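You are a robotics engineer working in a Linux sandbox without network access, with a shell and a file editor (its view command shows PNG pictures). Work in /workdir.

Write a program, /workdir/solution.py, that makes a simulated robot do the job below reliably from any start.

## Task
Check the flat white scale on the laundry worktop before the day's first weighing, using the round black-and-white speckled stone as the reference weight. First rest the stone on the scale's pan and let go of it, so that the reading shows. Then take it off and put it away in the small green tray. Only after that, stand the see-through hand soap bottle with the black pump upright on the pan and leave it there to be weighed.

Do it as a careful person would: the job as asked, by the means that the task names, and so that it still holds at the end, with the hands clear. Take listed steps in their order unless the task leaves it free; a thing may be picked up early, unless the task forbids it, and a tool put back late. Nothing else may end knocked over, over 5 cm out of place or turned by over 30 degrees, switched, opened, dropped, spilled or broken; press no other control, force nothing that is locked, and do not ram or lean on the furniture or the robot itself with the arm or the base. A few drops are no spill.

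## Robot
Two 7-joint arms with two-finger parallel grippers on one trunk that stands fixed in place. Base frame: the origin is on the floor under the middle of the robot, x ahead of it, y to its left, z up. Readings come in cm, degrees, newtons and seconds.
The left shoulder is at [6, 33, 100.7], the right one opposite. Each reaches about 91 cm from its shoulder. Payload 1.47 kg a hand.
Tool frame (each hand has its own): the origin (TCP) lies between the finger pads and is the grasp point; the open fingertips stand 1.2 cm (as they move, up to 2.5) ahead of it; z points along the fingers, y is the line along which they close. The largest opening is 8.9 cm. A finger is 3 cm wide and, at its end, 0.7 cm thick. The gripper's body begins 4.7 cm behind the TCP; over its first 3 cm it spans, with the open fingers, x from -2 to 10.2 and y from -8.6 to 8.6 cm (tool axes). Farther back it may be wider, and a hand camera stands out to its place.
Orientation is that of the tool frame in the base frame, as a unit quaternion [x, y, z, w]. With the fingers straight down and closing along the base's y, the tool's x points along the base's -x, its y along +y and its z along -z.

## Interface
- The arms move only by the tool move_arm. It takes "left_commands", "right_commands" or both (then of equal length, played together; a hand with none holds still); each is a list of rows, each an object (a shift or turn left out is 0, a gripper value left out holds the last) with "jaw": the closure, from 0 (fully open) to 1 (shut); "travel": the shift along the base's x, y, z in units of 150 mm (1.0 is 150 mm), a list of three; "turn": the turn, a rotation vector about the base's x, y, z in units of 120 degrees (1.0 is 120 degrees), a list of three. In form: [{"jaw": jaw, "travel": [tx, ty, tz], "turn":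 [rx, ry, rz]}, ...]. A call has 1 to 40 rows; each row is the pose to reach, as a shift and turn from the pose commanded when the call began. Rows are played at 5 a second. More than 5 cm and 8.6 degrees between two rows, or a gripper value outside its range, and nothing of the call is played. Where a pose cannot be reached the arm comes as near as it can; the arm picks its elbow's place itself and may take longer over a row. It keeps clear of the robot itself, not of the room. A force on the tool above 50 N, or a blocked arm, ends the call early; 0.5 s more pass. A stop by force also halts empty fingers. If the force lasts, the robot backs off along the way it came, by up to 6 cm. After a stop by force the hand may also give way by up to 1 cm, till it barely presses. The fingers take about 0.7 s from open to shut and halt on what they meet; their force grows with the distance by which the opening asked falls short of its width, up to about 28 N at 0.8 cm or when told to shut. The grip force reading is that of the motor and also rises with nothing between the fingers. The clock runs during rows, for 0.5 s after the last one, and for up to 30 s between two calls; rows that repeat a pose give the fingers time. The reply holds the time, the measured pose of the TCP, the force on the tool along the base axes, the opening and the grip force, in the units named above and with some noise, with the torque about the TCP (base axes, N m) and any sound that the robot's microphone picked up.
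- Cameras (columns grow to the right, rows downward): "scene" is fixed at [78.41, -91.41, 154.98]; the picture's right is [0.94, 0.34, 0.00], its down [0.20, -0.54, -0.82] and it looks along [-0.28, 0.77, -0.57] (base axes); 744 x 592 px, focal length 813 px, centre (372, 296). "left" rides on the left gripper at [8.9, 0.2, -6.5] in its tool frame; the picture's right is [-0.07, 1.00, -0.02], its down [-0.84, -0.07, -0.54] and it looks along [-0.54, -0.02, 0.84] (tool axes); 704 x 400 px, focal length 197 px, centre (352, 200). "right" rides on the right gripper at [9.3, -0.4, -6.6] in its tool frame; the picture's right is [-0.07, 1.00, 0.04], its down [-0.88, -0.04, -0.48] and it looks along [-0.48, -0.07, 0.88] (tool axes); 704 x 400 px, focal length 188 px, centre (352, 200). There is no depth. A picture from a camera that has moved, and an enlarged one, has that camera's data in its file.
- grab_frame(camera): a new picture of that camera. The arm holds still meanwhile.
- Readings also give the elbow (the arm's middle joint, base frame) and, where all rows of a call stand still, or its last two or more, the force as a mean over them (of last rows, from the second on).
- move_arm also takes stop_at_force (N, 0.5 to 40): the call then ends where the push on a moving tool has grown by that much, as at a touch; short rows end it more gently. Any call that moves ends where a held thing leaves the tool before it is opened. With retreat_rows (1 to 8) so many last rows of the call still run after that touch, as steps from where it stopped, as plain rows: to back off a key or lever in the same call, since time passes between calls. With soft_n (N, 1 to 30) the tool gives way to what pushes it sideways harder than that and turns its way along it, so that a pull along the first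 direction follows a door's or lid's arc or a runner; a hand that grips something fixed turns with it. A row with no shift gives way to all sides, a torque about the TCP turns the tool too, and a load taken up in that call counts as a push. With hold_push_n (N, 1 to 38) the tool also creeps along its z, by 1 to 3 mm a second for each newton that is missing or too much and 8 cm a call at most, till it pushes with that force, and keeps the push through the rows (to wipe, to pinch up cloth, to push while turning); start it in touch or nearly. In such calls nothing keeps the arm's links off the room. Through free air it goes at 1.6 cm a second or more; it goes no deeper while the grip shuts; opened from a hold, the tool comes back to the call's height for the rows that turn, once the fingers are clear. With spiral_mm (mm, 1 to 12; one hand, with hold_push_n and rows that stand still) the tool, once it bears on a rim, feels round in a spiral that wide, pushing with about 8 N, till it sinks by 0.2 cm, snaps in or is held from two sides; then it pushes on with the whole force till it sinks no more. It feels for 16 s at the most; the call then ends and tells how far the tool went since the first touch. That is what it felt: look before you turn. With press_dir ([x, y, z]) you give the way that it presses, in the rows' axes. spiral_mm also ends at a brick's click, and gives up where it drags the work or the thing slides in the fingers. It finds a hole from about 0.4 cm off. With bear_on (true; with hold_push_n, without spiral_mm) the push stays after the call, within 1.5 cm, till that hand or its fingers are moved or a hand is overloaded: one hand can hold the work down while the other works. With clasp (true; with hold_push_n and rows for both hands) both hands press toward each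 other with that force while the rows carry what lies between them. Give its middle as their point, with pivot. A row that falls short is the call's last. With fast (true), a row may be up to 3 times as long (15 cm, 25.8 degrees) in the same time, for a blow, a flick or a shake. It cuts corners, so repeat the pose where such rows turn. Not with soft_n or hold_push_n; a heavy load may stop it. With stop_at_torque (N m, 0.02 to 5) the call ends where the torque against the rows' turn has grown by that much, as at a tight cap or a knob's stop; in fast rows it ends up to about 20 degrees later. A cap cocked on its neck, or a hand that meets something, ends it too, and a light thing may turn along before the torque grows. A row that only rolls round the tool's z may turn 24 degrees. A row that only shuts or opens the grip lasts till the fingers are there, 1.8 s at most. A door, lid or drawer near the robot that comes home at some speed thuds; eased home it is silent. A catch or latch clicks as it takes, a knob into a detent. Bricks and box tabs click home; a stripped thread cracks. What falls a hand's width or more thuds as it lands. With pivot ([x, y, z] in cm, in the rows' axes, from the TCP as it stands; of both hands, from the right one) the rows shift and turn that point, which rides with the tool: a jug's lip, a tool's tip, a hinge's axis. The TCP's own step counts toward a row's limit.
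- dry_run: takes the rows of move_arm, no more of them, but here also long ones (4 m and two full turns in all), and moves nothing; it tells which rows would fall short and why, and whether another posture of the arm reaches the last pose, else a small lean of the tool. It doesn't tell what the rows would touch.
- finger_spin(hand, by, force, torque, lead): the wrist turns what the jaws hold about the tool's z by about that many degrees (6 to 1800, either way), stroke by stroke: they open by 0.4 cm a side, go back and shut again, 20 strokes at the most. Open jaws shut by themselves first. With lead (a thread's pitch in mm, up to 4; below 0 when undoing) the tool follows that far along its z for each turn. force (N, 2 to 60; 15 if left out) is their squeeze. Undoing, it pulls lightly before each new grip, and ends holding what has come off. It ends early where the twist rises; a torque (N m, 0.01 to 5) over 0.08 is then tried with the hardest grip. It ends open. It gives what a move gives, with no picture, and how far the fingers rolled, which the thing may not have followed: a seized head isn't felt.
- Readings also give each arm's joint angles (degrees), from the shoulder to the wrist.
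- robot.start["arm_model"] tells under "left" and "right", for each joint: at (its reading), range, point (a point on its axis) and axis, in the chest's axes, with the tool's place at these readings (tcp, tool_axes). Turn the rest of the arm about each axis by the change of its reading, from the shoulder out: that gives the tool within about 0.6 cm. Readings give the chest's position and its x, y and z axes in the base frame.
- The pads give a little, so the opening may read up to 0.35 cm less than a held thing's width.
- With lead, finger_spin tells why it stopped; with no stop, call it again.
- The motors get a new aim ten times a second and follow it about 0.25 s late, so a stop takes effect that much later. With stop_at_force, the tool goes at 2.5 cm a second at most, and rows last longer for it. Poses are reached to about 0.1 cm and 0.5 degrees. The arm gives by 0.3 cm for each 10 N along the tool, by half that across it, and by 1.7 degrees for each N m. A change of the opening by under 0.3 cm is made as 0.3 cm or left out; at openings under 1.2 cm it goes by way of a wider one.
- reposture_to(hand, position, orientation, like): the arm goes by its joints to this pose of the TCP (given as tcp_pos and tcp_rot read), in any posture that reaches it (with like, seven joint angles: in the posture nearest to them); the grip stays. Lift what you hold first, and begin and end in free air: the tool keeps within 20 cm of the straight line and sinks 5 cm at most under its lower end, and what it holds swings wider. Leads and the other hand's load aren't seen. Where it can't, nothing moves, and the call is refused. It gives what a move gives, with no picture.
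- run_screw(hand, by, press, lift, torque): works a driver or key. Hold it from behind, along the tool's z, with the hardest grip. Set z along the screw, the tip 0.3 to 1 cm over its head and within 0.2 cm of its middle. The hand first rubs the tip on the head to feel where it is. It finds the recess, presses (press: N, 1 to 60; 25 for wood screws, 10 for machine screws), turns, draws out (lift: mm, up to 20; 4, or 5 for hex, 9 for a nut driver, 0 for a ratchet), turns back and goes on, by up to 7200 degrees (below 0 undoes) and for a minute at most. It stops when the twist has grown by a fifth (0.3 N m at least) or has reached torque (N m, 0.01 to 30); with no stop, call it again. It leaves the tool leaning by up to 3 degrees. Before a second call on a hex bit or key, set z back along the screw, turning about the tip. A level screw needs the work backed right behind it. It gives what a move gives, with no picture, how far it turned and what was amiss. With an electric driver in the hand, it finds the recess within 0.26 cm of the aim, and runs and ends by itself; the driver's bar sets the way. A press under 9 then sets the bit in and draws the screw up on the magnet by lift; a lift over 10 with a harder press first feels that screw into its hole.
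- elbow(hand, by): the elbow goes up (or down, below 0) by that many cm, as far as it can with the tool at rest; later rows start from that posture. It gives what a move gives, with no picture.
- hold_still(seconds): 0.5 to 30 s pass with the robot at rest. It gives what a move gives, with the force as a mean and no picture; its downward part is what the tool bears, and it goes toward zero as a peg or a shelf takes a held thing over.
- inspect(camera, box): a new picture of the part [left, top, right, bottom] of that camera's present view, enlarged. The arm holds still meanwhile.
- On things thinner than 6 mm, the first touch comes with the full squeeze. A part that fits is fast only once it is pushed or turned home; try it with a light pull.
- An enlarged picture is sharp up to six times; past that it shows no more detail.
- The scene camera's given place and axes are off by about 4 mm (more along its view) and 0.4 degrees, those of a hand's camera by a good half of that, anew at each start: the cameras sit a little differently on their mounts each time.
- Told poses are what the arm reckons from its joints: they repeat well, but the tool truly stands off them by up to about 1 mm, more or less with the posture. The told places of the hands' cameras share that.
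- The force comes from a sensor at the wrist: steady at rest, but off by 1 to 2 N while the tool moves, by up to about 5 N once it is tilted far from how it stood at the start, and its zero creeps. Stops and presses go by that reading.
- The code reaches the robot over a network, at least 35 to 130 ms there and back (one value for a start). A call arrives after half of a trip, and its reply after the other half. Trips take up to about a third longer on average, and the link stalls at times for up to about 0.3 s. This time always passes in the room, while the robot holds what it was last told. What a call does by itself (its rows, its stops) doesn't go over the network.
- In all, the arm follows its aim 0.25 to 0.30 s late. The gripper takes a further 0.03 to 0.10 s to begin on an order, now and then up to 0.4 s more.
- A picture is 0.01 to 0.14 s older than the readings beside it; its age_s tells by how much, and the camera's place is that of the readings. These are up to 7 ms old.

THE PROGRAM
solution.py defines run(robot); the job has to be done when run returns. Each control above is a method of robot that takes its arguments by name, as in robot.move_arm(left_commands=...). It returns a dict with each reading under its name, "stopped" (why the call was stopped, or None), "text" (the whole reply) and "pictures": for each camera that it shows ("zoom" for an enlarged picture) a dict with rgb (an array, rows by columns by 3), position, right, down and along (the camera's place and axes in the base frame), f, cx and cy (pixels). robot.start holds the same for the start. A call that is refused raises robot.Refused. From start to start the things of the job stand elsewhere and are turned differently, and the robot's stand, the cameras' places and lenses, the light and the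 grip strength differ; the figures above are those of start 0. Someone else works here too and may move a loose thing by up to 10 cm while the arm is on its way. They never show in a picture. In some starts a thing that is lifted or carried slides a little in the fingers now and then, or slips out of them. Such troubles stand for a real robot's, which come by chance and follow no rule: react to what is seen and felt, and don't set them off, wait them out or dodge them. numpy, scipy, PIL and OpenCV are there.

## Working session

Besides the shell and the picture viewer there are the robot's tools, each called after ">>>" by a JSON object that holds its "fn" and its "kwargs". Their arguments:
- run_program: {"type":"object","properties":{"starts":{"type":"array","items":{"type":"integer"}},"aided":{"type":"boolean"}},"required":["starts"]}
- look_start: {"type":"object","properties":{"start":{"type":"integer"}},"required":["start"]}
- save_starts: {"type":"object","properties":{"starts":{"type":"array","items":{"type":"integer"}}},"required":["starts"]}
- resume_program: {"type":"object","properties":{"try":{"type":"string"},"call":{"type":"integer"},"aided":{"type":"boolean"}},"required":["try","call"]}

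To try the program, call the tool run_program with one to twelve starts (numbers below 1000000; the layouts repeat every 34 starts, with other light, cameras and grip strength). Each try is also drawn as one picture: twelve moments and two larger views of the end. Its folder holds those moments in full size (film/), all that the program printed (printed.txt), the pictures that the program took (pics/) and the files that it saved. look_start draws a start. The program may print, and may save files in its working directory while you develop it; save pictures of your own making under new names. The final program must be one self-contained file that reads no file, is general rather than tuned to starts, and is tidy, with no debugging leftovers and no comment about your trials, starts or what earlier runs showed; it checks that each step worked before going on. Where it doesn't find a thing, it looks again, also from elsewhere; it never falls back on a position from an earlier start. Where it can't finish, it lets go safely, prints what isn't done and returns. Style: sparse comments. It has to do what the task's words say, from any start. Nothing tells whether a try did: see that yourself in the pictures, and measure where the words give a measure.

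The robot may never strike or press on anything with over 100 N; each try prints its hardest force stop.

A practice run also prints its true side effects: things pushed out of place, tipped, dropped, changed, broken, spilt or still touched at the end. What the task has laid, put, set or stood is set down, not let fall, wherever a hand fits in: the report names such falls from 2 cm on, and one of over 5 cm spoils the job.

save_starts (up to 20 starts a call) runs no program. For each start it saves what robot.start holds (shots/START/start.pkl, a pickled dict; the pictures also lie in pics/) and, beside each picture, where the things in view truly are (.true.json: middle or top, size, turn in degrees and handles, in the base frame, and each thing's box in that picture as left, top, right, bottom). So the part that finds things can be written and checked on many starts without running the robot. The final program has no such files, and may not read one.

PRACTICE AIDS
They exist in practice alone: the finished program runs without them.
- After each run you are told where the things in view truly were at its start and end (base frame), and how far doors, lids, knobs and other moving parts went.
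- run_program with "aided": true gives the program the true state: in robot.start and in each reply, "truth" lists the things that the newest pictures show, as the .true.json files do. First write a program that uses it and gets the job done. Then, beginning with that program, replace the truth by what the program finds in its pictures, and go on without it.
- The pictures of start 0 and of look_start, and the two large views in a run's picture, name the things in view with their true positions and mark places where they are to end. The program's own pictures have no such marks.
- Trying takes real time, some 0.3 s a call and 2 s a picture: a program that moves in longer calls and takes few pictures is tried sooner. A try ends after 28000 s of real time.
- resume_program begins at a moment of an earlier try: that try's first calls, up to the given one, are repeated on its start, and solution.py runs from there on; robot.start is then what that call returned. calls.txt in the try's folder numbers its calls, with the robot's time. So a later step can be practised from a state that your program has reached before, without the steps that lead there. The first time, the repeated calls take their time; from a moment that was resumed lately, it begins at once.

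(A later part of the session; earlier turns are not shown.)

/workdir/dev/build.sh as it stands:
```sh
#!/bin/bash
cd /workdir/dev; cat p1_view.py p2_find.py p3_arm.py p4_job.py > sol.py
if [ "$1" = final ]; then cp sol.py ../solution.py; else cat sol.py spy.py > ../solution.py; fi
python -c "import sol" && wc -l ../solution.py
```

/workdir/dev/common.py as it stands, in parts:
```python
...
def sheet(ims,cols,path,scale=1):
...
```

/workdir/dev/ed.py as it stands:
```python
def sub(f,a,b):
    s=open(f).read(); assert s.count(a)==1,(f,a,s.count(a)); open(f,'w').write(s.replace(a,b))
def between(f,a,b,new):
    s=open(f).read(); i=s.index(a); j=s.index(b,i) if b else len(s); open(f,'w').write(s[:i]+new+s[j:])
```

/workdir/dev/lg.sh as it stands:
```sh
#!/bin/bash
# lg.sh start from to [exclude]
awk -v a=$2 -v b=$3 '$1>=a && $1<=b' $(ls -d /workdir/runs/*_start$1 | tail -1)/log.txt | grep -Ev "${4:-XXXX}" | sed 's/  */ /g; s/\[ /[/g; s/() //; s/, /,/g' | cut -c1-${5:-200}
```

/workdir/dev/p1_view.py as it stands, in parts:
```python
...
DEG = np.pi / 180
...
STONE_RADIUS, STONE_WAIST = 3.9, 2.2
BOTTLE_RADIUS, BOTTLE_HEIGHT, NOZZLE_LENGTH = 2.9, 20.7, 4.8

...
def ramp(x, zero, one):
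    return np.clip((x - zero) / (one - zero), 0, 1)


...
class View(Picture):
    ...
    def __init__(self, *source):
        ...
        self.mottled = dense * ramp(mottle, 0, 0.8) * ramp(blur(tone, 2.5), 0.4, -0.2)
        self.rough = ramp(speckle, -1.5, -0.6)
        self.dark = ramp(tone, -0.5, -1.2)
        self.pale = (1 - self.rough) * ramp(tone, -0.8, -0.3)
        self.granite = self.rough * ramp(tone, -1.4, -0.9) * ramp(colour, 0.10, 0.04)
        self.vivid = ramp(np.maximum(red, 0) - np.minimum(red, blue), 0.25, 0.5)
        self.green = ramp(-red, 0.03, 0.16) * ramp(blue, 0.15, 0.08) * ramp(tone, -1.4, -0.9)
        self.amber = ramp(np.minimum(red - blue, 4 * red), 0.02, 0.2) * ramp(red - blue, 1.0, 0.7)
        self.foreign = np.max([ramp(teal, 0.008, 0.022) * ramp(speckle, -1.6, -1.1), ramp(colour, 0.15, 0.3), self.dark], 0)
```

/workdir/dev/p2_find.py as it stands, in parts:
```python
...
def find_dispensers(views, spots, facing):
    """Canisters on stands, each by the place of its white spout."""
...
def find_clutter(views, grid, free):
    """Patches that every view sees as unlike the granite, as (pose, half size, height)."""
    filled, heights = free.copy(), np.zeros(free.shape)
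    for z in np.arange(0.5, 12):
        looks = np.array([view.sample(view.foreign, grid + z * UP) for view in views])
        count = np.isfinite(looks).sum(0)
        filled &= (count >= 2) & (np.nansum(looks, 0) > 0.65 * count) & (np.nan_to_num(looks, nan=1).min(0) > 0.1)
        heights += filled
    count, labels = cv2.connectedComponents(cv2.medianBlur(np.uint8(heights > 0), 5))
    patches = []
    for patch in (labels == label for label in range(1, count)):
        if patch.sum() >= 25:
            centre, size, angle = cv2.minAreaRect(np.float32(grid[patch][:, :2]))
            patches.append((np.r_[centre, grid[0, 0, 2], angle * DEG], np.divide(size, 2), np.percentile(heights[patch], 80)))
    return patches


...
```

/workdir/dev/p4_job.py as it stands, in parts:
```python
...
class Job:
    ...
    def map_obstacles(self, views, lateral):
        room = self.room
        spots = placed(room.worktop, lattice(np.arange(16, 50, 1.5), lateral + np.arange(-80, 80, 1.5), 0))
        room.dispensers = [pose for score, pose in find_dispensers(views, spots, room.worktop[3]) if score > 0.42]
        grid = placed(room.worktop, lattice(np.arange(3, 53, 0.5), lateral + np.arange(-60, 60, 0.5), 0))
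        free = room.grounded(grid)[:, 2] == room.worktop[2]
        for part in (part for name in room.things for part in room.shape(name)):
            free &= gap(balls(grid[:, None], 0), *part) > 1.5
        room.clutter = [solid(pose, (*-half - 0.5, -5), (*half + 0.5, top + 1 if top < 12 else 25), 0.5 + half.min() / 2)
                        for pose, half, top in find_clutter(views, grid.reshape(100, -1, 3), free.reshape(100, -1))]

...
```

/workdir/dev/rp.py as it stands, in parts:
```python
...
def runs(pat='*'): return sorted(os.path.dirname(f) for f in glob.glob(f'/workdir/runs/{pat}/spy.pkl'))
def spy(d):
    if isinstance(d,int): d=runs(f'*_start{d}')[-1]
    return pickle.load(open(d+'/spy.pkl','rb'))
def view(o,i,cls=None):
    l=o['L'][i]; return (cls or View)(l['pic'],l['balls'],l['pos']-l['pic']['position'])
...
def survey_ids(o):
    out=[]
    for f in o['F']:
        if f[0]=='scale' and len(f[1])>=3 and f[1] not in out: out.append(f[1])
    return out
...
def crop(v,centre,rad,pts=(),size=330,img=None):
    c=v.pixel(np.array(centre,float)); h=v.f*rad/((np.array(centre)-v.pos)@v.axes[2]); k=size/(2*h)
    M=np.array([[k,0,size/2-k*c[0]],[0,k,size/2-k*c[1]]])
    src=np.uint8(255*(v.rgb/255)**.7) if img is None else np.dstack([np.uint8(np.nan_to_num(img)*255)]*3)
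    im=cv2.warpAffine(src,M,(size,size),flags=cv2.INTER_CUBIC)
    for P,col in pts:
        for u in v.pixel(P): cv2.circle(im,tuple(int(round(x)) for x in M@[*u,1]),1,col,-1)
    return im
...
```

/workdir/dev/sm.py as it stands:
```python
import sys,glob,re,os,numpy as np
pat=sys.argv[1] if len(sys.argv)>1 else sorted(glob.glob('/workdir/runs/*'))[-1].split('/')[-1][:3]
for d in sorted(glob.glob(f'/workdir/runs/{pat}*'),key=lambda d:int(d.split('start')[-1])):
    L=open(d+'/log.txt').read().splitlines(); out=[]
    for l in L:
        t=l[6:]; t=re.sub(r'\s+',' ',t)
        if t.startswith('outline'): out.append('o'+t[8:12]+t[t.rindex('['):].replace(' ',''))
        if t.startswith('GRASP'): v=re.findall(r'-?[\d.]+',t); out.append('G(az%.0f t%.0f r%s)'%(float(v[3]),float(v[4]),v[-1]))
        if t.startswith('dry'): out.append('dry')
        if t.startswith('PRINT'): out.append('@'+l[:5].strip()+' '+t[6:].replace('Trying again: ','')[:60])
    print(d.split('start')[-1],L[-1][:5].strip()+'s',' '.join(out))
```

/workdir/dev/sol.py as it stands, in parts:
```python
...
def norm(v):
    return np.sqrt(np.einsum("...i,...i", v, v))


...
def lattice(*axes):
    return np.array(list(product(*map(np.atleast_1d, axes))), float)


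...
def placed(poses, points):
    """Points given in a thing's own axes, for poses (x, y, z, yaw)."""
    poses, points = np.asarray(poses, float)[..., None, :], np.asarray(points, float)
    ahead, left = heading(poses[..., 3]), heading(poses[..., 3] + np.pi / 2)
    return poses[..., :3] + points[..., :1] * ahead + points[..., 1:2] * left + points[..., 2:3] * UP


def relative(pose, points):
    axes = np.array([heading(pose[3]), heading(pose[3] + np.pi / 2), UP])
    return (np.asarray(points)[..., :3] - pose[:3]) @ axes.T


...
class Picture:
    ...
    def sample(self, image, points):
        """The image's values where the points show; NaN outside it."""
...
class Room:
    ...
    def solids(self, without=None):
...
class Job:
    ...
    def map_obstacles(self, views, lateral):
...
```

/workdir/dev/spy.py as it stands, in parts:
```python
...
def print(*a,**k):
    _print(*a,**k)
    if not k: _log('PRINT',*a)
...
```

>>> {"fn": "run_program", "kwargs": {"starts": [4], "aided": true}}

```text
start 4: the program crashed; ended at 0 s after 0 calls; force stops 0; side effects: none; picture: runs/020_start4/film.png
truly, at the start (base frame, cm): massage stone middle [48.6, -33.7, 93.1], turned 178.0 degrees; bench scale pan top [41.3, -53.8, 92.7], turned -139.0 degrees; trinket tray middle [62.6, -38.1, 91.7], turned -44.0 degrees; hand soap bottle middle [37.7, -74.2, 100.0], turned 132.0 degrees; bench scale tare button middle [30.3, -49.6, 92.8], slid to -0.0 (shut 0.0, open 0.2); bench scale middle [40.1, -52.5, 91.8], turned -139.0 degrees; hand soap pump middle [38.2, -73.3, 110.9], slid to -0.0 (shut 0.0, open 1.1); refill beaker middle [25.8, -68.9, 94.6], turned 17.0 degrees
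truly, at the end (base frame, cm): massage stone middle [48.6, -33.7, 93.1], turned 178.0 degrees; bench scale pan top [41.3, -53.8, 92.7], turned -139.0 degrees; trinket tray middle [62.6, -38.1, 91.7], turned -44.0 degrees; hand soap bottle middle [37.7, -74.2, 100.0], turned 132.0 degrees; bench scale tare button middle [30.3, -49.6, 92.8], slid to -0.0 (shut 0.0, open 0.2); bench scale middle [40.1, -52.5, 91.8], turned -139.0 degrees; hand soap pump middle [38.2, -73.3, 110.9], slid to -0.0 (shut 0.0, open 1.1); refill beaker middle [25.8, -68.9, 94.6], turned 17.0 degrees
truly, parts that move: bench scale tare button slides from 0 (shut) to 2 (open) mm: -0 at the start, -0 to -0 on the way, -0 at the end; hand soap pump slides from 0 (shut) to 11 (open) mm: -0 at the start, -0 to -0 on the way, -0 at the end
Traceback (most recent call last):
  File "solution.py", line 1145, in run
    try: _run(_Spy(robot))
         ~~~~^^^^^^^^^^^^^
  File "solution.py", line 1079, in run
    job.engage(job.nearest_arm([*job.room.things.values()] or [job.room.worktop]))
               ~~~~~~~~~~~~~~~^^^^^^^^^^^^^^^^^^^^^^^^^^^^^^^^^^^^^^^^^^^^^^^^^^^
  File "solution.py", line 808, in nearest_arm
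    return min(self.arms, key=lambda arm: np.median(norm(np.array(places)[:, :3] - arm.shoulder)))
  File "solution.py", line 808, in <lambda>
    return min(self.arms, key=lambda arm: np.median(norm(np.array(places)[:, :3] - arm.shoulder)))
                                                         ~~~~~~~~^^^^^^^^
ValueError: setting an array element with a sequence. The requested array has an inhomogeneous shape after 1 dimensions. The detected shape was (4,) + inhomogeneous part.
```

```bash
cd /workdir/dev && python sm.py; ./lg.sh 4 0 999 'find|route|w 8.[4-9]|stone|outl' 130 | sed 's/ q \[[^]]*\]//' | tail -22
```

```text
4 0.0s 
 0.0 cpu 1.736552497
```

```bash
cd /workdir/dev && python - <<'E'
from ed import *
sub('p4_job.py','np.median(norm(np.array(places)[:, :3] - arm.shoulder))','np.median([norm(place[:3] - arm.shoulder) for place in places])')
E
./build.sh
```

```text
1148 ../solution.py
```

>>> {"fn": "run_program", "kwargs": {"starts": [4], "aided": true}}

```text
start 4: the program ran to its end; ended at 224 s after 179 calls; force stops 0; side effects: none; picture: runs/021_start4/film.png
truly, at the start (base frame, cm): massage stone middle [48.6, -33.7, 93.1], turned 178.0 degrees; bench scale pan top [41.3, -53.8, 92.7], turned -139.0 degrees; trinket tray middle [62.6, -38.1, 91.7], turned -44.0 degrees; hand soap bottle middle [37.7, -74.2, 100.0], turned 132.0 degrees; bench scale tare button middle [30.3, -49.6, 92.8], slid to -0.0 (shut 0.0, open 0.2); bench scale middle [40.1, -52.5, 91.8], turned -139.0 degrees; hand soap pump middle [38.2, -73.3, 110.9], slid to -0.0 (shut 0.0, open 1.1); refill beaker middle [25.8, -68.9, 94.6], turned 17.0 degrees
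truly, at the end (base frame, cm): massage stone middle [62.5, -38.2, 93.5], turned -118.0 degrees; bench scale pan top [41.3, -53.8, 92.7], turned -139.0 degrees; trinket tray middle [62.6, -38.1, 91.7], turned -44.0 degrees; hand soap bottle middle [41.7, -53.5, 101.8], turned 173.0 degrees; hand soap pump middle [41.6, -52.6, 112.7], slid to -0.0 (shut 0.0, open 1.1); bench scale tare button middle [30.3, -49.6, 92.8], slid to -0.0 (shut 0.0, open 0.2); bench scale middle [40.1, -52.5, 91.8], turned -139.0 degrees; refill beaker middle [25.8, -68.9, 94.6], turned 17.0 degrees
truly, parts that move: bench scale tare button slides from 0 (shut) to 2 (open) mm: -0 at the start, -0 to -0 on the way, -0 at the end; hand soap pump slides from 0 (shut) to 11 (open) mm: -0 at the start, -0 to -0 on the way, -0 at the end; shampoo canister tap turns from 0 (shut) to 90 (open) degrees: 0 at the start, 0 to 0 on the way, 0 at the end; shower gel canister tap turns from 0 (shut) to 90 (open) degrees: 0 at the start, 0 to 0 on the way, 0 at the end; laundry unit third top drawer slides from 0 (shut) to 390 (open) mm: 0 at the start, 0 to 0 on the way, 0 at the end; laundry unit third third drawer slides from 0 (shut) to 390 (open) mm: 40.7 at the start, 40.7 to 40.7 on the way, 40.7 at the end
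Done.
```

```bash
cd /workdir/dev && python sm.py; ./lg.sh 4 0 999 'find|route|w 8.[4-9]|stone|outl' 130 | sed 's/ q \[[^]]*\]//' | tail -16
```

```text
4 223.7s o0.85[0.19,0.04,0.15] G(az-30 t0 r2.) o0.78[0.22,-0.09,0.15] G(az-20 t0 r2.3) G(az-10 t62 r0.6) @223.7 Done.
 76.3 move r 14 [41.7 -53.6 94.6] F [-0.2,0.5,-2.4] w 7.6 stopped in row 11 (right hand): the force on t
101.7 GRASP [41.9 -53.6 94.8 -20. 0. ] w 7.35 h 1.90 rate [2.3]
116.7 move r 5 [41.9 -53.6 94.5] F [-0.2,0.1,-0.3] w 7.45 
118.2 move r 4 [41.8 -53.6 96. ] F [-0.2,0.2,-3.7] w 7.45 
132.2 move r 28 [62.5 -38. 96.5] F [-0.1,0.2,-3.3] w 7.41 
139.2 move r 19 [62.4 -38. 93.4] F [0.0,0.1,-2.3] w 7.41 stopped in row 15 (right hand): the force on the
173.1 GRASP [37.6 -74.1 103.5 -10. 62. ] w 6.09 h 12.40 rate [0.6]
185.1 move r 5 [37.6 -74.2 103.5] F [-0.3,0.5,-0.3] w 6.4 
186.5 TRUE hand soap bottle [37.7,-74.2,101.5] 132.0 0 [92.4,110.7]
186.5 move r 4 [37.6 -74.3 105. ] F [-0.3,-0.2,-3.3] w 6.4 
198.1 TRUE hand soap bottle [41.7,-53.5,103.6] 172.0 0 [94.4,112.8]
198.1 move r 23 [41.6 -53.6 107. ] F [-0.3,-0.3,-3.4] w 6.4 
203.8 TRUE hand soap bottle [41.8,-53.6,101.8] 172.0 0 [92.7,111.0]
203.8 move r 14 [41.7 -53.7 105.3] F [-0.3,-0.2,-3.5] w 6.4 stopped in row 10 (right hand): the force 
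223.7 PRINT Done.
223.7 cpu 26.03513578
```

>>> {"fn": "run_program", "kwargs": {"starts": [5,8,9,10,11,12], "aided": true}}

```text
start 5: the program ran to its end; ended at 232 s after 179 calls; force stops 0; side effects: refill beaker was pushed out of place; picture: runs/022_start5/film.png
truly, at the start (base frame, cm): massage stone middle [53.8, 15.2, 92.6], turned -28.0 degrees; bench scale pan top [70.0, -10.0, 92.1], turned -108.0 degrees; trinket tray middle [71.7, 11.6, 91.1], turned -176.0 degrees; hand soap bottle middle [55.9, -45.9, 99.5], turned -169.0 degrees; bench scale tare button middle [58.5, -12.1, 92.2], slid to -0.0 (shut 0.0, open 0.2); hand soap pump middle [55.5, -45.0, 110.4], slid to -0.0 (shut 0.0, open 1.1); bench scale middle [68.3, -9.4, 91.2], turned -108.0 degrees; refill beaker middle [61.9, -40.1, 94.1], turned 91.0 degrees
truly, at the end (base frame, cm): massage stone middle [72.0, 11.7, 93.0], turned -96.0 degrees; bench scale pan top [70.0, -10.0, 92.1], turned -108.0 degrees; trinket tray middle [71.7, 11.6, 91.1], turned -176.0 degrees; hand soap bottle middle [69.9, -10.0, 101.3], turned -165.0 degrees; hand soap pump middle [69.4, -9.1, 112.2], slid to -0.0 (shut 0.0, open 1.1); bench scale tare button middle [58.5, -12.1, 92.2], slid to -0.0 (shut 0.0, open 0.2); bench scale middle [68.3, -9.4, 91.2], turned -108.0 degrees; refill beaker middle [64.4, -37.8, 94.1], turned 49.0 degrees; press dial middle [56.8, 60.8, 93.8], turned to 0.0 degrees (shut 0.0, open 180.0)
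truly, parts that move: bench scale tare button slides from 0 (shut) to 2 (open) mm: -0 at the start, -0 to -0 on the way, -0 at the end; hand soap pump slides from 0 (shut) to 11 (open) mm: -0 at the start, -0 to -0 on the way, -0 at the end; press dial turns from 0 (shut) to 180 (open) degrees: 0 at the start, 0 to 0 on the way, 0 at the end; shower gel canister tap turns from 0 (shut) to 90 (open) degrees: 0 at the start, 0 to 0 on the way, 0 at the end; shampoo canister tap turns from 0 (shut) to 90 (open) degrees: 0 at the start, 0 to 0 on the way, 0 at the end; laundry unit third top drawer slides from 0 (shut) to 390 (open) mm: 0 at the start, 0 to 0 on the way, 0 at the end; laundry unit third third drawer slides from 0 (shut) to 390 (open) mm: 0 at the start, 0 to 0 on the way, 0 at the end
Done.

start 8: the program ran to its end; ended at 249 s after 190 calls; force stops 0; side effects: none; picture: runs/022_start8/film.png
truly, at the start (base frame, cm): massage stone middle [44.6, -57.1, 92.7], turned 111.0 degrees; bench scale pan top [36.5, -72.7, 92.3], turned -122.0 degrees; trinket tray middle [54.6, -45.5, 91.3], turned -48.0 degrees; hand soap bottle middle [6.9, -90.9, 99.6], turned 115.0 degrees; bench scale tare button middle [24.8, -72.0, 92.4], slid to -0.0 (shut 0.0, open 0.2); bench scale middle [35.0, -71.8, 91.4], turned -122.0 degrees; refill beaker middle [12.6, -77.7, 94.2], turned 43.0 degrees; folded duster middle [37.5, -53.0, 72.6]
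truly, at the end (base frame, cm): massage stone middle [54.9, -45.7, 93.1], turned -115.0 degrees; bench scale pan top [36.5, -72.7, 92.3], turned -122.0 degrees; trinket tray middle [54.6, -45.5, 91.3], turned -48.0 degrees; hand soap bottle middle [36.6, -72.4, 101.4], turned 113.0 degrees; refill beaker middle [12.6, -77.7, 94.2], turned 43.0 degrees; bench scale tare button middle [24.8, -72.0, 92.4], slid to -0.0 (shut 0.0, open 0.2); hand soap pump middle [37.3, -71.8, 112.3], slid to -0.0 (shut 0.0, open 1.1); shampoo canister tap middle [26.0, -93.9, 111.9], turned to 0.0 degrees (shut 0.0, open 90.0); bench scale middle [35.0, -71.8, 91.4], turned -122.0 degrees; refill beaker middle [-2.0, -91.4, 94.2], turned 43.0 degrees; shower gel canister tap middle [11.4, -107.6, 111.9], turned to 0.0 degrees (shut 0.0, open 90.0)
truly, parts that move: bench scale tare button slides from 0 (shut) to 2 (open) mm: -0 at the start, -0 to -0 on the way, -0 at the end; hand soap pump slides from 0 (shut) to 11 (open) mm: -0 at the start, -0 to -0 on the way, -0 at the end; shampoo canister tap turns from 0 (shut) to 90 (open) degrees: 0 at the start, 0 to 0 on the way, 0 at the end; shower gel canister tap turns from 0 (shut) to 90 (open) degrees: 0 at the start, 0 to 0 on the way, 0 at the end; laundry unit third top drawer slides from 0 (shut) to 390 (open) mm: 47.9 at the start, 47.9 to 47.9 on the way, 47.9 at the end; laundry unit third third drawer slides from 0 (shut) to 390 (open) mm: 0 at the start, 0 to 0 on the way, 0 at the end
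Done.

start 9: the program ran to its end; ended at 233 s after 194 calls; force stops 0; side effects: none; picture: runs/022_start9/film.png
truly, at the start (base frame, cm): massage stone middle [56.9, -25.2, 91.4], turned 148.0 degrees; bench scale pan top [74.7, -47.8, 90.9], turned -90.0 degrees; trinket tray middle [71.0, -27.3, 89.9], turned 77.0 degrees; hand soap bottle middle [54.0, -81.8, 98.3], turned 3.0 degrees; bench scale tare button middle [64.3, -53.3, 91.0], slid to -0.0 (shut 0.0, open 0.2); refill beaker middle [60.7, -69.1, 92.9], turned 121.0 degrees; hand soap pump middle [54.3, -82.7, 109.2], slid to -0.0 (shut 0.0, open 1.1)
truly, at the end (base frame, cm): massage stone middle [71.1, -27.1, 91.8], turned -177.0 degrees; bench scale pan top [74.7, -47.8, 90.9], turned -90.0 degrees; trinket tray middle [71.0, -27.3, 89.9], turned 77.0 degrees; hand soap bottle middle [74.7, -47.2, 100.1], turned 11.0 degrees; hand soap pump middle [75.2, -48.1, 111.0], slid to -0.0 (shut 0.0, open 1.1); bench scale tare button middle [64.3, -53.3, 91.0], slid to -0.0 (shut 0.0, open 0.2); bench scale middle [72.9, -47.8, 90.0], turned -90.0 degrees; refill beaker middle [60.7, -69.1, 92.9], turned 121.0 degrees; shampoo canister tap middle [83.5, -69.4, 110.6], turned to 0.0 degrees (shut 0.0, open 90.0)
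truly, parts that move: bench scale tare button slides from 0 (shut) to 2 (open) mm: -0 at the start, -0 to -0 on the way, -0 at the end; hand soap pump slides from 0 (shut) to 11 (open) mm: -0 at the start, -0 to -0 on the way, -0 at the end; shampoo canister tap turns from 0 (shut) to 90 (open) degrees: 0 at the start, 0 to 0 on the way, 0 at the end; shower gel canister tap turns from 0 (shut) to 90 (open) degrees: 0 at the start, 0 to 0 on the way, 0 at the end; laundry unit third top drawer slides from 0 (shut) to 390 (open) mm: 0 at the start, 0 to 0 on the way, 0 at the end; laundry unit third third drawer slides from 0 (shut) to 390 (open) mm: 59.7 at the start, 59.7 to 59.7 on the way, 59.7 at the end
Done.

start 10: the program ran to its end; ended at 223 s after 191 calls; force stops 0; side effects: none; picture: runs/022_start10/film.png
truly, at the start (base frame, cm): massage stone middle [67.6, -10.2, 93.1], turned -69.0 degrees; bench scale pan top [81.7, -25.7, 92.7], turned -102.0 degrees; trinket tray middle [81.4, -5.6, 91.7], turned 67.0 degrees; hand soap bottle middle [93.3, -49.2, 100.1], turned 13.0 degrees
truly, at the end (base frame, cm): massage stone middle [81.5, -5.9, 93.5], turned -153.0 degrees; bench scale pan top [81.7, -25.7, 92.7], turned -102.0 degrees; trinket tray middle [81.4, -5.6, 91.7], turned 67.0 degrees; hand soap bottle middle [81.6, -25.8, 101.9], turned 18.0 degrees; bench scale tare button middle [70.4, -28.8, 92.8], slid to -0.0 (shut 0.0, open 0.2); hand soap pump middle [82.1, -26.6, 112.8], slid to -0.0 (shut 0.0, open 1.1); bench scale middle [79.9, -25.3, 91.8], turned -102.0 degrees; folded duster middle [73.8, -21.1, 73.1]; refill beaker middle [79.8, -55.7, 94.7], turned 96.0 degrees; folded duster middle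 [72.4, -5.7, 73.1]; laundry unit third top drawer middle [79.1, -6.0, 75.8], slid to 6.3 (shut 0.0, open 39.0)
truly, parts that move: bench scale tare button slides from 0 (shut) to 2 (open) mm: -0 at the start, -0 to -0 on the way, -0 at the end; hand soap pump slides from 0 (shut) to 11 (open) mm: -0 at the start, -0 to -0 on the way, -0 at the end; shampoo canister tap turns from 0 (shut) to 90 (open) degrees: 0 at the start, 0 to 0 on the way, 0 at the end; shower gel canister tap turns from 0 (shut) to 90 (open) degrees: 0 at the start, 0 to 0 on the way, 0 at the end; laundry unit third top drawer slides from 0 (shut) to 390 (open) mm: 63 at the start, 63 to 63 on the way, 63 at the end; laundry unit third third drawer slides from 0 (shut) to 390 (open) mm: 0 at the start, 0 to 0 on the way, 0 at the end
Trying again: stopped in row 6 (right hand): the arm was blocked; the commanded pose is now the measured one.
Trying again: stopped in row 3 (right hand): the arm was blocked; the commanded pose is now the measured one.
Done.

start 11: the program ran to its end; ended at 217 s after 178 calls; force stops 0; side effects: none; picture: runs/022_start11/film.png
truly, at the start (base frame, cm): massage stone middle [57.8, -58.9, 93.0], turned -165.0 degrees; bench scale pan top [36.5, -68.4, 92.6], turned -134.0 degrees; trinket tray middle [58.6, -41.2, 91.6], turned 140.0 degrees; hand soap bottle middle [25.6, -85.7, 99.9], turned -142.0 degrees; bench scale middle [35.2, -67.1, 91.7], turned -134.0 degrees; bench scale tare button middle [25.2, -65.1, 92.7], slid to -0.0 (shut 0.0, open 0.2); hand soap pump middle [24.7, -85.1, 110.8], slid to -0.0 (shut 0.0, open 1.1); shampoo canister tap middle [28.9, -89.2, 112.2], turned to 0.0 degrees (shut 0.0,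 open 90.0); ink pad middle [63.5, -69.7, 91.5], turned 46.0 degrees; folded duster middle [39.5, -48.6, 72.9]
truly, at the end (base frame, cm): massage stone middle [58.7, -41.5, 93.4], turned -104.0 degrees; bench scale pan top [36.5, -68.4, 92.6], turned -134.0 degrees; trinket tray middle [58.6, -41.2, 91.6], turned 140.0 degrees; hand soap bottle middle [36.4, -68.5, 101.7], turned -101.0 degrees; refill beaker middle [14.9, -73.6, 94.5], turned 46.0 degrees; hand soap pump middle [35.5, -68.6, 112.6], slid to -0.0 (shut 0.0, open 1.1); bench scale tare button middle [25.2, -65.1, 92.7], slid to -0.0 (shut 0.0, open 0.2); bench scale middle [35.2, -67.1, 91.7], turned -134.0 degrees; shampoo canister tap middle [28.9, -89.2, 112.2], turned to 0.0 degrees (shut 0.0, open 90.0); refill beaker middle [0.9, -87.9, 94.5], turned 46.0 degrees; shower gel canister tap middle [15.0, -103.5, 112.2], turned to 0.0 degrees (shut 0.0, open 90.0)
truly, parts that move: bench scale tare button slides from 0 (shut) to 2 (open) mm: -0 at the start, -0 to -0 on the way, -0 at the end; hand soap pump slides from 0 (shut) to 11 (open) mm: -0 at the start, -0 to -0 on the way, -0 at the end; shampoo canister tap turns from 0 (shut) to 90 (open) degrees: 0 at the start, 0 to 0 on the way, 0 at the end; shower gel canister tap turns from 0 (shut) to 90 (open) degrees: 0 at the start, 0 to 0 on the way, 0 at the end; laundry unit third top drawer slides from 0 (shut) to 390 (open) mm: 38.2 at the start, 38.2 to 38.2 on the way, 38.2 at the end; laundry unit third third drawer slides from 0 (shut) to 390 (open) mm: 31.3 at the start, 31.3 to 31.3 on the way, 31.3 at the end
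Done.

start 12: the program ran to its end; ended at 252 s after 190 calls; force stops 0; side effects: none; picture: runs/022_start12/film.png
truly, at the start (base frame, cm): massage stone middle [54.7, 5.3, 93.1], turned -103.0 degrees; bench scale pan top [66.9, -30.5, 92.7], turned -98.0 degrees; trinket tray middle [75.6, 1.4, 91.7], turned -54.0 degrees; hand soap bottle middle [61.9, -68.5, 100.1], turned -142.0 degrees; bench scale tare button middle [55.8, -34.4, 92.8], slid to -0.0 (shut 0.0, open 0.2); refill beaker middle [53.8, -46.9, 94.7], turned 83.0 degrees
truly, at the end (base frame, cm): massage stone middle [75.6, 1.0, 93.5], turned -130.0 degrees; bench scale pan top [66.9, -30.5, 92.7], turned -98.0 degrees; trinket tray middle [75.6, 1.4, 91.7], turned -54.0 degrees; hand soap bottle middle [66.8, -30.5, 101.9], turned -119.0 degrees; hand soap pump middle [65.9, -30.2, 112.8], slid to -0.0 (shut 0.0, open 1.1); bench scale tare button middle [55.8, -34.4, 92.8], slid to -0.0 (shut 0.0, open 0.2); bench scale middle [65.1, -30.2, 91.8], turned -98.0 degrees; refill beaker middle [53.8, -46.9, 94.7], turned 83.0 degrees; shampoo canister tap middle [74.5, -50.7, 112.4], turned to 0.0 degrees (shut 0.0, open 90.0); press dial middle [62.7, 53.8, 94.4], turned to 0.0 degrees (shut 0.0, open 180.0)
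truly, parts that move: bench scale tare button slides from 0 (shut) to 2 (open) mm: -0 at the start, -0 to -0 on the way, -0 at the end; press dial turns from 0 (shut) to 180 (open) degrees: 0 at the start, 0 to 0 on the way, 0 at the end; shampoo canister tap turns from 0 (shut) to 90 (open) degrees: 0 at the start, 0 to 0 on the way, 0 at the end; hand soap pump slides from 0 (shut) to 11 (open) mm: -0 at the start, -0 to -0 on the way, -0 at the end; shower gel canister tap turns from 0 (shut) to 90 (open) degrees: 0 at the start, 0 to 0 on the way, 0 at the end; laundry unit third top drawer slides from 0 (shut) to 390 (open) mm: 0 at the start, 0 to 0 on the way, 0 at the end; laundry unit third third drawer slides from 0 (shut) to 390 (open) mm: 0 at the start, 0 to 0 on the way, 0 at the end
Done.
```

```bash
cd /workdir/dev && python sm.py
```

```text
5 232.2s o0.80[-0.23,-0.06,-0.05] G(az110 t10 r3.1) o0.82[0.09,0.06,-0.05] G(az60 t40 r2.7) G(az30 t62 r0.6) @232.2 Done.
8 248.7s o0.81[0.35,0.0,-0.05] G(az-90 t0 r2.3) o0.82[0.45,0.03,-0.05] G(az-90 t0 r2.4) G(az-90 t57 r0.1) @248.7 Done.
9 233.2s o0.83[0.27,-0.01,0.0] G(az-40 t20 r2.3) o0.84[0.2,0.1,-0.0] G(az-30 t20 r2.3) G(az-30 t62 r0.1) dry @233.2 Done.
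10 223.2s o0.85[-0.12,-0.04,0.1] G(az80 t30 r6.2) o0.85[0.03,0.26,0.1] G(az20 t40 r2.4) G(az-10 t62 r2.) @205.8 stopped in row 6 (right hand): the arm was blocked; the comm @210.9 stopped in row 3 (right hand): the arm was blocked; the comm @223.2 Done.
11 216.6s o0.83[-0.0,0.07,-0.15] G(az-20 t0 r2.2) o0.85[-0.09,0.1,-0.15] G(az-10 t0 r2.6) G(az-40 t62 r0.4) @216.6 Done.
12 251.8s o0.69[0.05,0.08,-0.05] G(az50 t0 r2.1) o0.71[0.13,0.32,-0.05] G(az50 t30 r2.6) G(az-40 t62 r0.1) @251.8 Done.
```

```bash
cd /workdir/dev && ./lg.sh 10 194 224 'find|TRUE' 140; cat > t_cl.py <<'E'
from rp import *
import sol
def clutter_case(o,ids):
    V=[view(o,i) for i in ids]; room=Room(o['room']['worktop']); T=o['L'][ids[-1]]['T']
    for f in o['F']:
        if f[1]==ids and f[0] not in room.things: room.things[f[0]]=np.r_[f[5],0][:5 if f[0]=='bottle' else 4]
    j=Job.__new__(Job); j.room=room; L=[relative(room.worktop,p)[1] for p in room.things.values()]; lat=(min(L)+max(L))/2
    j.map_obstacles(V,lat); return V,room,lat
if __name__=='__main__':
  for d in sum([runs(p+'*') for p in sys.argv[1:]],[]):
    o=spy(d); out=[]
    for ids in survey_ids(o)[:2]:
        V,room,lat=clutter_case(o,ids); b=room.things['bottle']; used=set(); txt=''
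        for t in o['truth']:
            if t['name'] not in('refill beaker','check stamp','ink pad'): continue
            c=np.array(t['centre']); k=min(range(len(room.clutter)),key=lambda k:norm(room.clutter[k][0][:2]-c[:2]),default=None); p=room.clutter[k] if k is not None else None
            ok=p is not None and norm(p[0][:2]-c[:2])<4
            if ok: used.add(k)
            if t['name']=='refill beaker' and min(norm(c[:2]-b[:2]),norm(c[:2]-room.things['scale'][:2]))<26:
                txt+=' B(d%.0f '%norm(c[:2]-b[:2])+('e%.1f r%.1f/%.1f h%.0f)'%(norm(p[0][:2]-c[:2]),*(p[1][:2]+p[2]),p[0][2]+p[1][2]-room.worktop[2]) if ok else 'MISS)')
        out.append(txt+' +%d'%(len(room.clutter)-len(used)))
    print(d.split('start')[-1],' |'.join(out))
E
python t_cl.py 013 014 022
```

```text
197.6 move r 14 [81.7 -25.8 105.2] F [0.7,-0.8,-1.6] w 6.19 q [40 36 -36 92 49 -2 -24] stopped in row 11 (right hand): the force on the tool
200.0 move r 5 [81.6 -25.7 105.2] F [0.4,-0.6,0.4] w 8.89 q [40 36 -36 92 49 -2 -24] 
202.2 move r 8 [72.7 -25. 107.7] F [0.5,-0.4,0.2] w 8.89 q [64 21 -54 113 48 -7 -24] 
203.8 move r 5 [72.7 -25. 107.7] F [0.6,-0.5,0.4] w 8.89 q [64 21 -54 113 48 -7 -24] 
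203.8 route [72.7 -25. 107.7 -4.5 62.1] -> [64.6 -27.4 114.5 5.4 58. ]
205.8 move r 6 [66.9 -26.9 112.4] F [0.6,-0.3,0.4] w 8.89 q [113 12 -104 123 46 2 -33] stopped in row 6 (right hand): the arm was blocked; t
205.8 PRINT Trying again: stopped in row 6 (right hand): the arm was blocked; the commanded pose is now the measured one.
209.5 move r 5 [66.9 -26.9 112.4] F [0.6,-0.6,0.2] w 8.89 q [113 12 -104 123 46 2 -33] 
209.5 route [66.9 -26.9 112.4 2.6 59.3] -> [64.6 -27.4 114.5 5.4 58. ]
210.9 move r 3 [66.1 -27.1 113.2] F [0.4,-0.8,0.4] w 8.89 q [119 14 -111 123 49 4 -36] stopped in row 3 (right hand): the arm was blocked; t
210.9 PRINT Trying again: stopped in row 3 (right hand): the arm was blocked; the commanded pose is now the measured one.
214.8 move r 5 [66.1 -27.1 113.2] F [0.7,-0.6,0.3] w 8.89 q [119 14 -111 123 49 4 -36] 
214.8 route [66.1 -27.1 113.2 3.2 59. ] -> [64.6 -27.4 114.5 5.4 58. ]
216.4 move r 3 [64.6 -27.4 114.5] F [0.8,-1.1,0.4] w 8.89 q [126 17 -121 123 54 11 -41] 
217.4 route [64.6 -27.4 114.5 5.6 57.9] -> [58.2 -21.7 112.1 -6.6 40. ]
219.6 move r 3 [58.1 -21.8 112.1] F [0.5,-0.5,0.4] w 8.89 q [117 41 -117 121 41 43 -7] 
223.2 PRINT Done.
223.2 cpu 28.308730395
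1  B(d18 e0.1 r2.0/2.3 h10) +2 | B(d17 e0.6 r1.5/2.4 h10) +2
2  B(d8 e0.5 r2.3/3.2 h7) +2 | B(d8 e0.8 r2.4/3.2 h9) +3
3  B(d13 e0.6 r2.8/3.0 h10) B(d23 e1.2 r3.8/3.2 h10) +0 | B(d13 e0.3 r2.8/2.8 h10) B(d23 e1.9 r2.7/4.5 h8) +0
4  B(d14 e0.6 r2.4/2.8 h9) +2 | B(d13 e1.0 r2.5/2.5 h10) +3
5  B(d8 MISS) B(d16 e1.7 r1.8/3.6 h10) +4 | B(d8 MISS) B(d15 e1.6 r2.5/3.5 h10) +3
6  B(d17 e0.4 r2.7/3.3 h11) +3 | B(d17 e0.5 r2.8/2.7 h11) +3
7  B(d18 e1.1 r3.5/3.0 h11) +3 | B(d17 e0.8 r3.0/3.0 h10) +3
10  B(d15 e0.9 r3.3/3.0 h10) +2 | B(d15 e0.5 r3.0/3.3 h11) +4
11  B(d16 MISS) B(d25 e1.5 r2.8/3.9 h8) +2 | B(d16 e0.6 r1.6/2.6 h10) B(d25 e1.4 r2.6/4.0 h8) +2
12  B(d23 MISS) B(d11 e0.4 r2.4/3.0 h10) +0 | B(d23 MISS) B(d10 e0.2 r2.4/3.0 h10) +0
5  B(d12 MISS) B(d16 e1.6 r2.3/3.3 h10) +3 | B(d12 MISS) B(d16 e1.8 r2.2/3.5 h10) +3
8  B(d14 e0.6 r1.6/2.8 h9) B(d9 e1.1 r2.6/3.6 h8) +3 | B(d14 MISS) B(d9 e1.1 r3.5/2.8 h7) +1
9  B(d14 e0.6 r2.8/2.8 h10) B(d12 e1.6 r2.8/4.4 h9) +2 | B(d14 e0.7 r3.0/3.2 h10) B(d12 e1.4 r3.0/4.0 h9) +4
```

```bash
cd /workdir/dev && cat > t_bk.py <<'E'
from rp import *
ims=[]
for s in sys.argv[1:]:
    o=spy(int(s)); ids=survey_ids(o)[1]; sc=o['room']['things']['scale']
    t=min([t for t in o['truth'] if t['name']=='refill beaker'],key=lambda t:norm(np.subtract(t['centre'],sc[:3]))+20*(abs(t['yaw']-49)<1 and s=='5')); c=np.array(t['centre']); print(s,t['size'] if 'size' in t else t)
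    for i in ids[:4]:
        v=view(o,i); ims+=[crop(v,c,8,[],170)]
    for i in ids[1:3]:
        v=view(o,i); ims+=[crop(v,c,8,[],170,np.where(v.hidden,.4,v.foreign))]
sheet(ims,6,'a.png')
E
python t_bk.py 5 8 12 9
```

```text
5 [5.6, 5.5, 7.5]
8 [5.6, 5.5, 7.5]
12 [5.6, 5.5, 7.5]
9 [5.6, 5.5, 7.5]
```

View /workdir/dev/a.png

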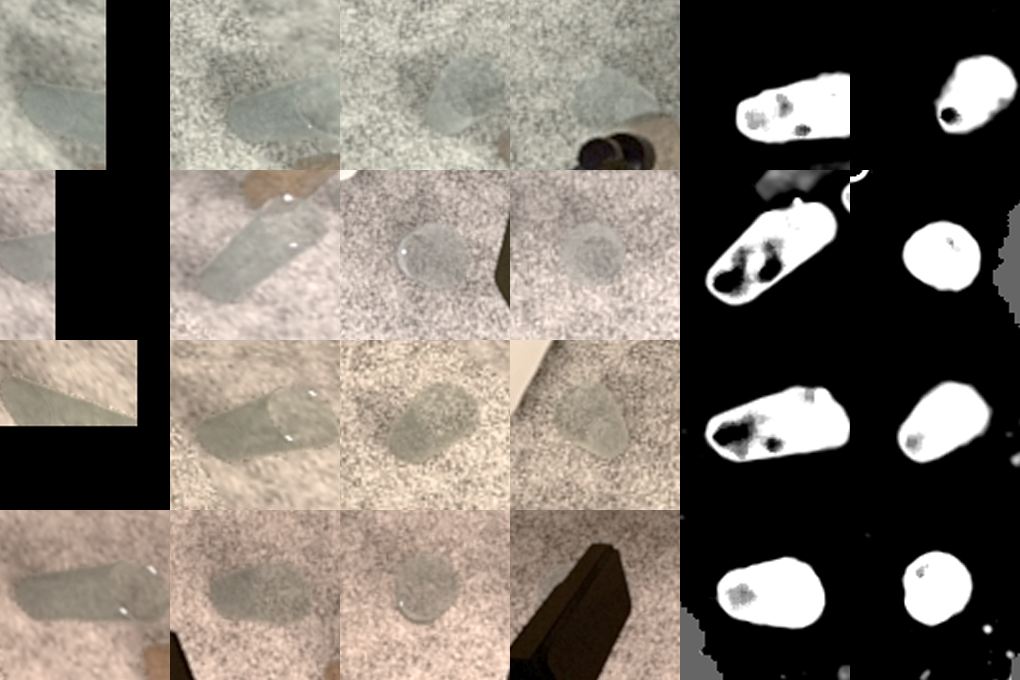

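```bash
cd /workdir/dev && python - <<'E'
from ed import *
between('p1_view.py','        self.foreign =',None,'''        patterned = cv2.morphologyEx(np.nan_to_num(speckle), cv2.MORPH_CLOSE, np.ones((21, 21)))
        glass = ramp(teal, 0.008, 0.022) * ramp(patterned, -1.6, -1.1)
        self.foreign = np.max([glass, ramp(colour, 0.15, 0.3), self.dark, ramp(self.amber, 0.5, 1)], 0)
''')
f='p2_find.py'
sub(f,'''            patches.append((np.r_[centre, grid[0, 0, 2], angle * DEG], np.divide(size, 2), np.percentile(heights[patch], 80)))
''','''            height = max(np.percentile(heights[patch], 80), BEAKER_HEIGHT * (max(size) < 7))
            half = np.maximum(np.divide(size, 2) + 0.5, BEAKER_RADIUS)
            patches.append((np.r_[centre, grid[0, 0, 2], angle * DEG], half, height))
''')
sub(f,'patch.sum() >= 25','patch.sum() >= 16')
sub('p1_view.py','BOTTLE_RADIUS, BOTTLE_HEIGHT','BEAKER_RADIUS, BEAKER_HEIGHT = 2.9, 7.5\nBOTTLE_RADIUS, BOTTLE_HEIGHT')
sub('p4_job.py','(*-half - 0.5, -5), (*half + 0.5, top + 1 if top < 12 else 25), 0.5 + half.min() / 2)','(*-half, -5), (*half, top + 1 if top < 12 else 25), half.min() / 2)')
E
./build.sh; python t_cl.py 013 014 022
```

```text
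1153 ../solution.py
1  B(d18 e0.6 r2.9/2.9 h11) +5 | B(d17 e0.4 r2.9/2.9 h11) +4
2  B(d8 e0.8 r2.9/3.3 h9) +2 | B(d8 e0.7 r2.9/3.6 h10) +2
3  B(d13 e0.6 r3.0/3.0 h10) B(d23 e1.7 r3.2/4.6 h12) +0 | B(d13 e0.6 r3.0/3.0 h10) B(d23 e1.7 r4.3/3.3 h12) +2
4  B(d14 e0.6 r2.9/2.9 h10) +3 | B(d13 e0.5 r3.0/2.9 h10) +3
5  B(d8 e0.6 r3.2/2.9 h11) B(d16 e1.8 r2.9/3.5 h11) +4 | B(d8 e0.6 r2.9/2.9 h11) B(d15 e1.5 r2.9/3.9 h11) +3
6  B(d17 e0.3 r2.9/3.4 h11) +1 | B(d17 e0.5 r2.9/3.0 h11) +3
7  B(d18 e0.8 r3.0/3.6 h11) +2 | B(d17 e0.7 r3.3/3.0 h11) +3
10  B(d15 e0.9 r3.0/3.5 h10) +5 | B(d15 e0.5 r3.0/3.3 h11) +2
11  B(d16 e0.3 r2.9/2.9 h11) B(d25 e1.6 r4.2/2.9 h10) +4 | B(d16 e0.3 r2.9/2.9 h11) B(d25 e2.0 r4.4/2.9 h10) +3
12  B(d23 e0.2 r2.9/2.9 h11) B(d11 e0.1 r2.9/2.9 h12) +4 | B(d23 e0.1 r3.0/2.9 h11) B(d10 e0.3 r2.9/3.0 h11) +5
5  B(d12 e3.8 r3.2/2.9 h11) B(d16 e1.5 r2.9/3.9 h11) +3 | B(d12 e3.7 r3.0/2.9 h11) B(d16 e1.6 r2.9/3.9 h11) +5
8  B(d14 e0.1 r2.9/3.0 h11) B(d9 e1.0 r3.5/3.0 h12) +3 | B(d14 e0.2 r3.0/2.9 h11) B(d9 e0.9 r3.5/3.0 h12) +4
9  B(d14 e0.3 r3.0/3.0 h11) B(d12 e1.5 r3.2/4.4 h25) +4 | B(d14 e0.7 r3.0/3.2 h11) B(d12 e1.0 r3.8/3.3 h25) +3
```

```bash
cd /workdir/dev && cat > t_top.py <<'E'
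from t_cl import *
ims=[]
for a in sys.argv[1:]:
    o=spy(int(a)); V,room,lat=clutter_case(o,survey_ids(o)[0]); W=room.worktop; k=3.6
    g=placed(W,lattice(np.arange(60,-3,-1/k),lat+np.arange(70,-70,-1/k),0)); H=len(np.arange(60,-3,-1/k)); g=g.reshape(H,-1,3)
    import warnings; warnings.simplefilter('ignore')
    im=np.nan_to_num(np.nanmedian([np.dstack([v.sample(np.where(v.hidden,np.nan,v.rgb[...,c]),g) for c in range(3)]) for v in V],0)).astype(np.uint8).copy()
    px=lambda P:np.int32([((lat+70-r[1])*k,(60-r[0])*k) for r in relative(W,P)])
    for pose,half,r in room.solids()[3:]:
        h=half[:2]+r; P=px(placed(pose,[[h[0],h[1],0],[h[0],-h[1],0],[-h[0],-h[1],0],[-h[0],h[1],0]])); cv2.polylines(im,[P],True,(255,0,0),1)
    for pose,half,r in room.clutter: cv2.putText(im,'%.0f'%(pose[2]+half[2]-W[2]),tuple(px([pose[:3]])[0]+[-7,4]),0,.4,(255,255,0),1)
    for t in o['truth']:
        if 'centre' in t and t['centre'][2]>W[2]-1: cv2.circle(im,tuple(px([t['centre']])[0]),2,(0,0,255),-1)
    for arm in (33,-33): cv2.putText(im,a,(3,14),0,.5,(0,255,255),1)
    ims.append(im)
sheet(ims,2,'a.png')
E
python t_top.py 5 8 9 10 11 12
```

```text
(no output)
```

View /workdir/dev/a.png

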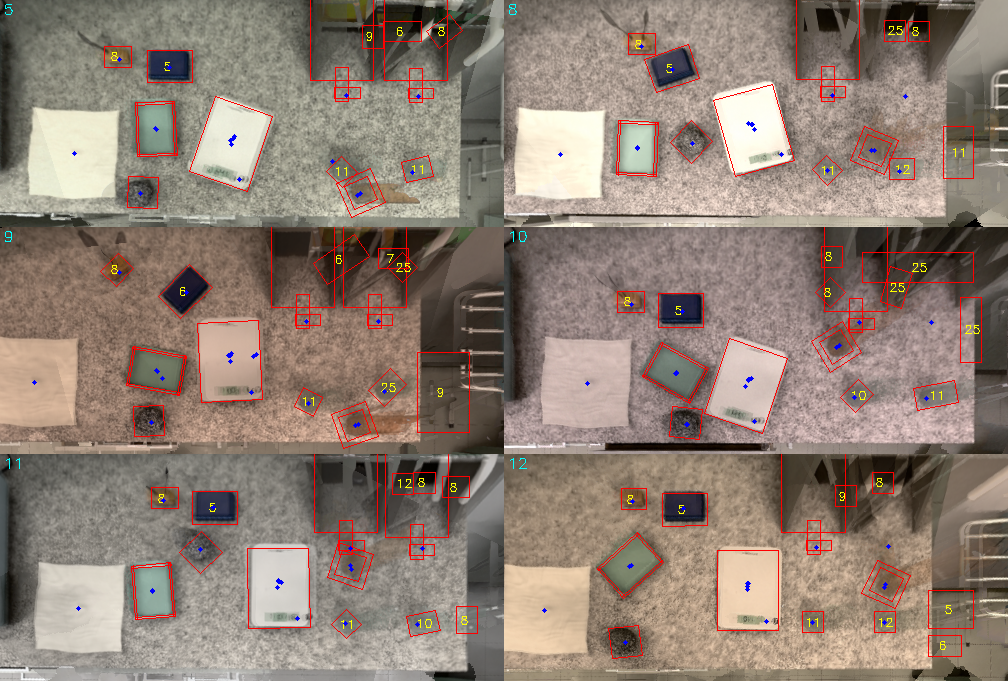

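```bash
cd /workdir/dev && cat > t_dp.py <<'E'
from rp import *
ims=[]
for d in sum([runs(p+'*') for p in sys.argv[1:]],[]):
    o=spy(d); W=o['room']['worktop']; s=d.split('start')[-1]; out=''
    taps=sorted([np.array(t['centre']) for t in o['truth'] if t['name'].endswith('tap')],key=lambda t:-relative(W,t)[1])
    for ids in survey_ids(o)[:2]:
        V=[view(o,i) for i in ids]; lat=relative(W,o['room']['things']['scale'])[1]-5
        D=find_dispensers(V,placed(W,lattice(np.arange(16,50,1.5),lat+np.arange(-80,81,1.5),0)),W[3])
        for v,p in D:
            e=min([relative(p,t)[:2] for t in taps],key=norm); out+=' %.2f'%v+(str(e) if norm(e)<5 else 'X')
        out+=' |'
    print(s,out)
    if s in('8','10','12'):
        for v in sorted(V,key=lambda v:norm(v.pos-taps[-1]))[:2]: ims+=[crop(v,taps[-1],22,[],200),crop(v,taps[-1],22,[],200,v.vivid)]
if ims: sheet(ims,4,'a.png')
E
python t_dp.py 014 022
```

```text
2  0.34X 0.34X 0.37X | 0.37X 0.26X 0.27X |
3  0.71[ 0.1 -1.5] 0.66[ 0.2 -1.4] 0.17X | 0.69[ 0.4 -1.7] 0.56X 0.26[2.8 4.1] |
4  0.91[ 0.8 -1.7] 0.55[ 0.8 -1.7] 0.25X | 0.85[ 0.5 -1.7] 0.62[ 0.9 -1.8] 0.19X |
5  0.83[ 0.8 -1.6] 0.77[ 0.8 -1.7] 0.19X | 0.78[ 0.9 -1.6] 0.66[ 1.8 -1. ] 0.24X |
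6  0.47X 0.38X 0.20X | 0.72[ 0.9 -1.2] 0.71[ 1.  -1.1] 0.24X |
7  0.79[ 0.3 -1.3] 0.23X 0.45X | 0.18X 0.84[ 0.6 -1.4] 0.58[ 2.  -2.2] |
10  0.79[ 1.4 -1.2] 0.45[ 0.4 -0.9] 0.32X | 0.49X 0.45[ 2.6 -3.6] 0.12X |
11  0.93[ 0.2 -1.3] 0.74[ 1.4 -1.7] 0.15X | 0.94[ 0.2 -1. ] 0.74[ 1.5 -1.7] 0.14X |
12  0.75[ 0.7 -0.9] 0.61[ 0.9 -0.6] 0.13X | 0.77[ 0.7 -0.9] 0.58[ 0.8 -0.7] 0.16X |
5  0.81[ 0.9 -1.4] 0.67[ 0.2 -0.8] 0.25X | 0.78[ 0.8 -1.6] 0.68[ 1.8 -1. ] 0.23X |
8  0.83[ 0.2 -1.5] 0.41X 0.23X | 0.82[ 0.7 -1.4] 0.24X 0.29X |
9  0.79[ 0.7 -1.1] 0.65[ 0.6 -1.1] 0.28X | 0.48X 0.27X 0.69[ 0.8 -1.1] |
```

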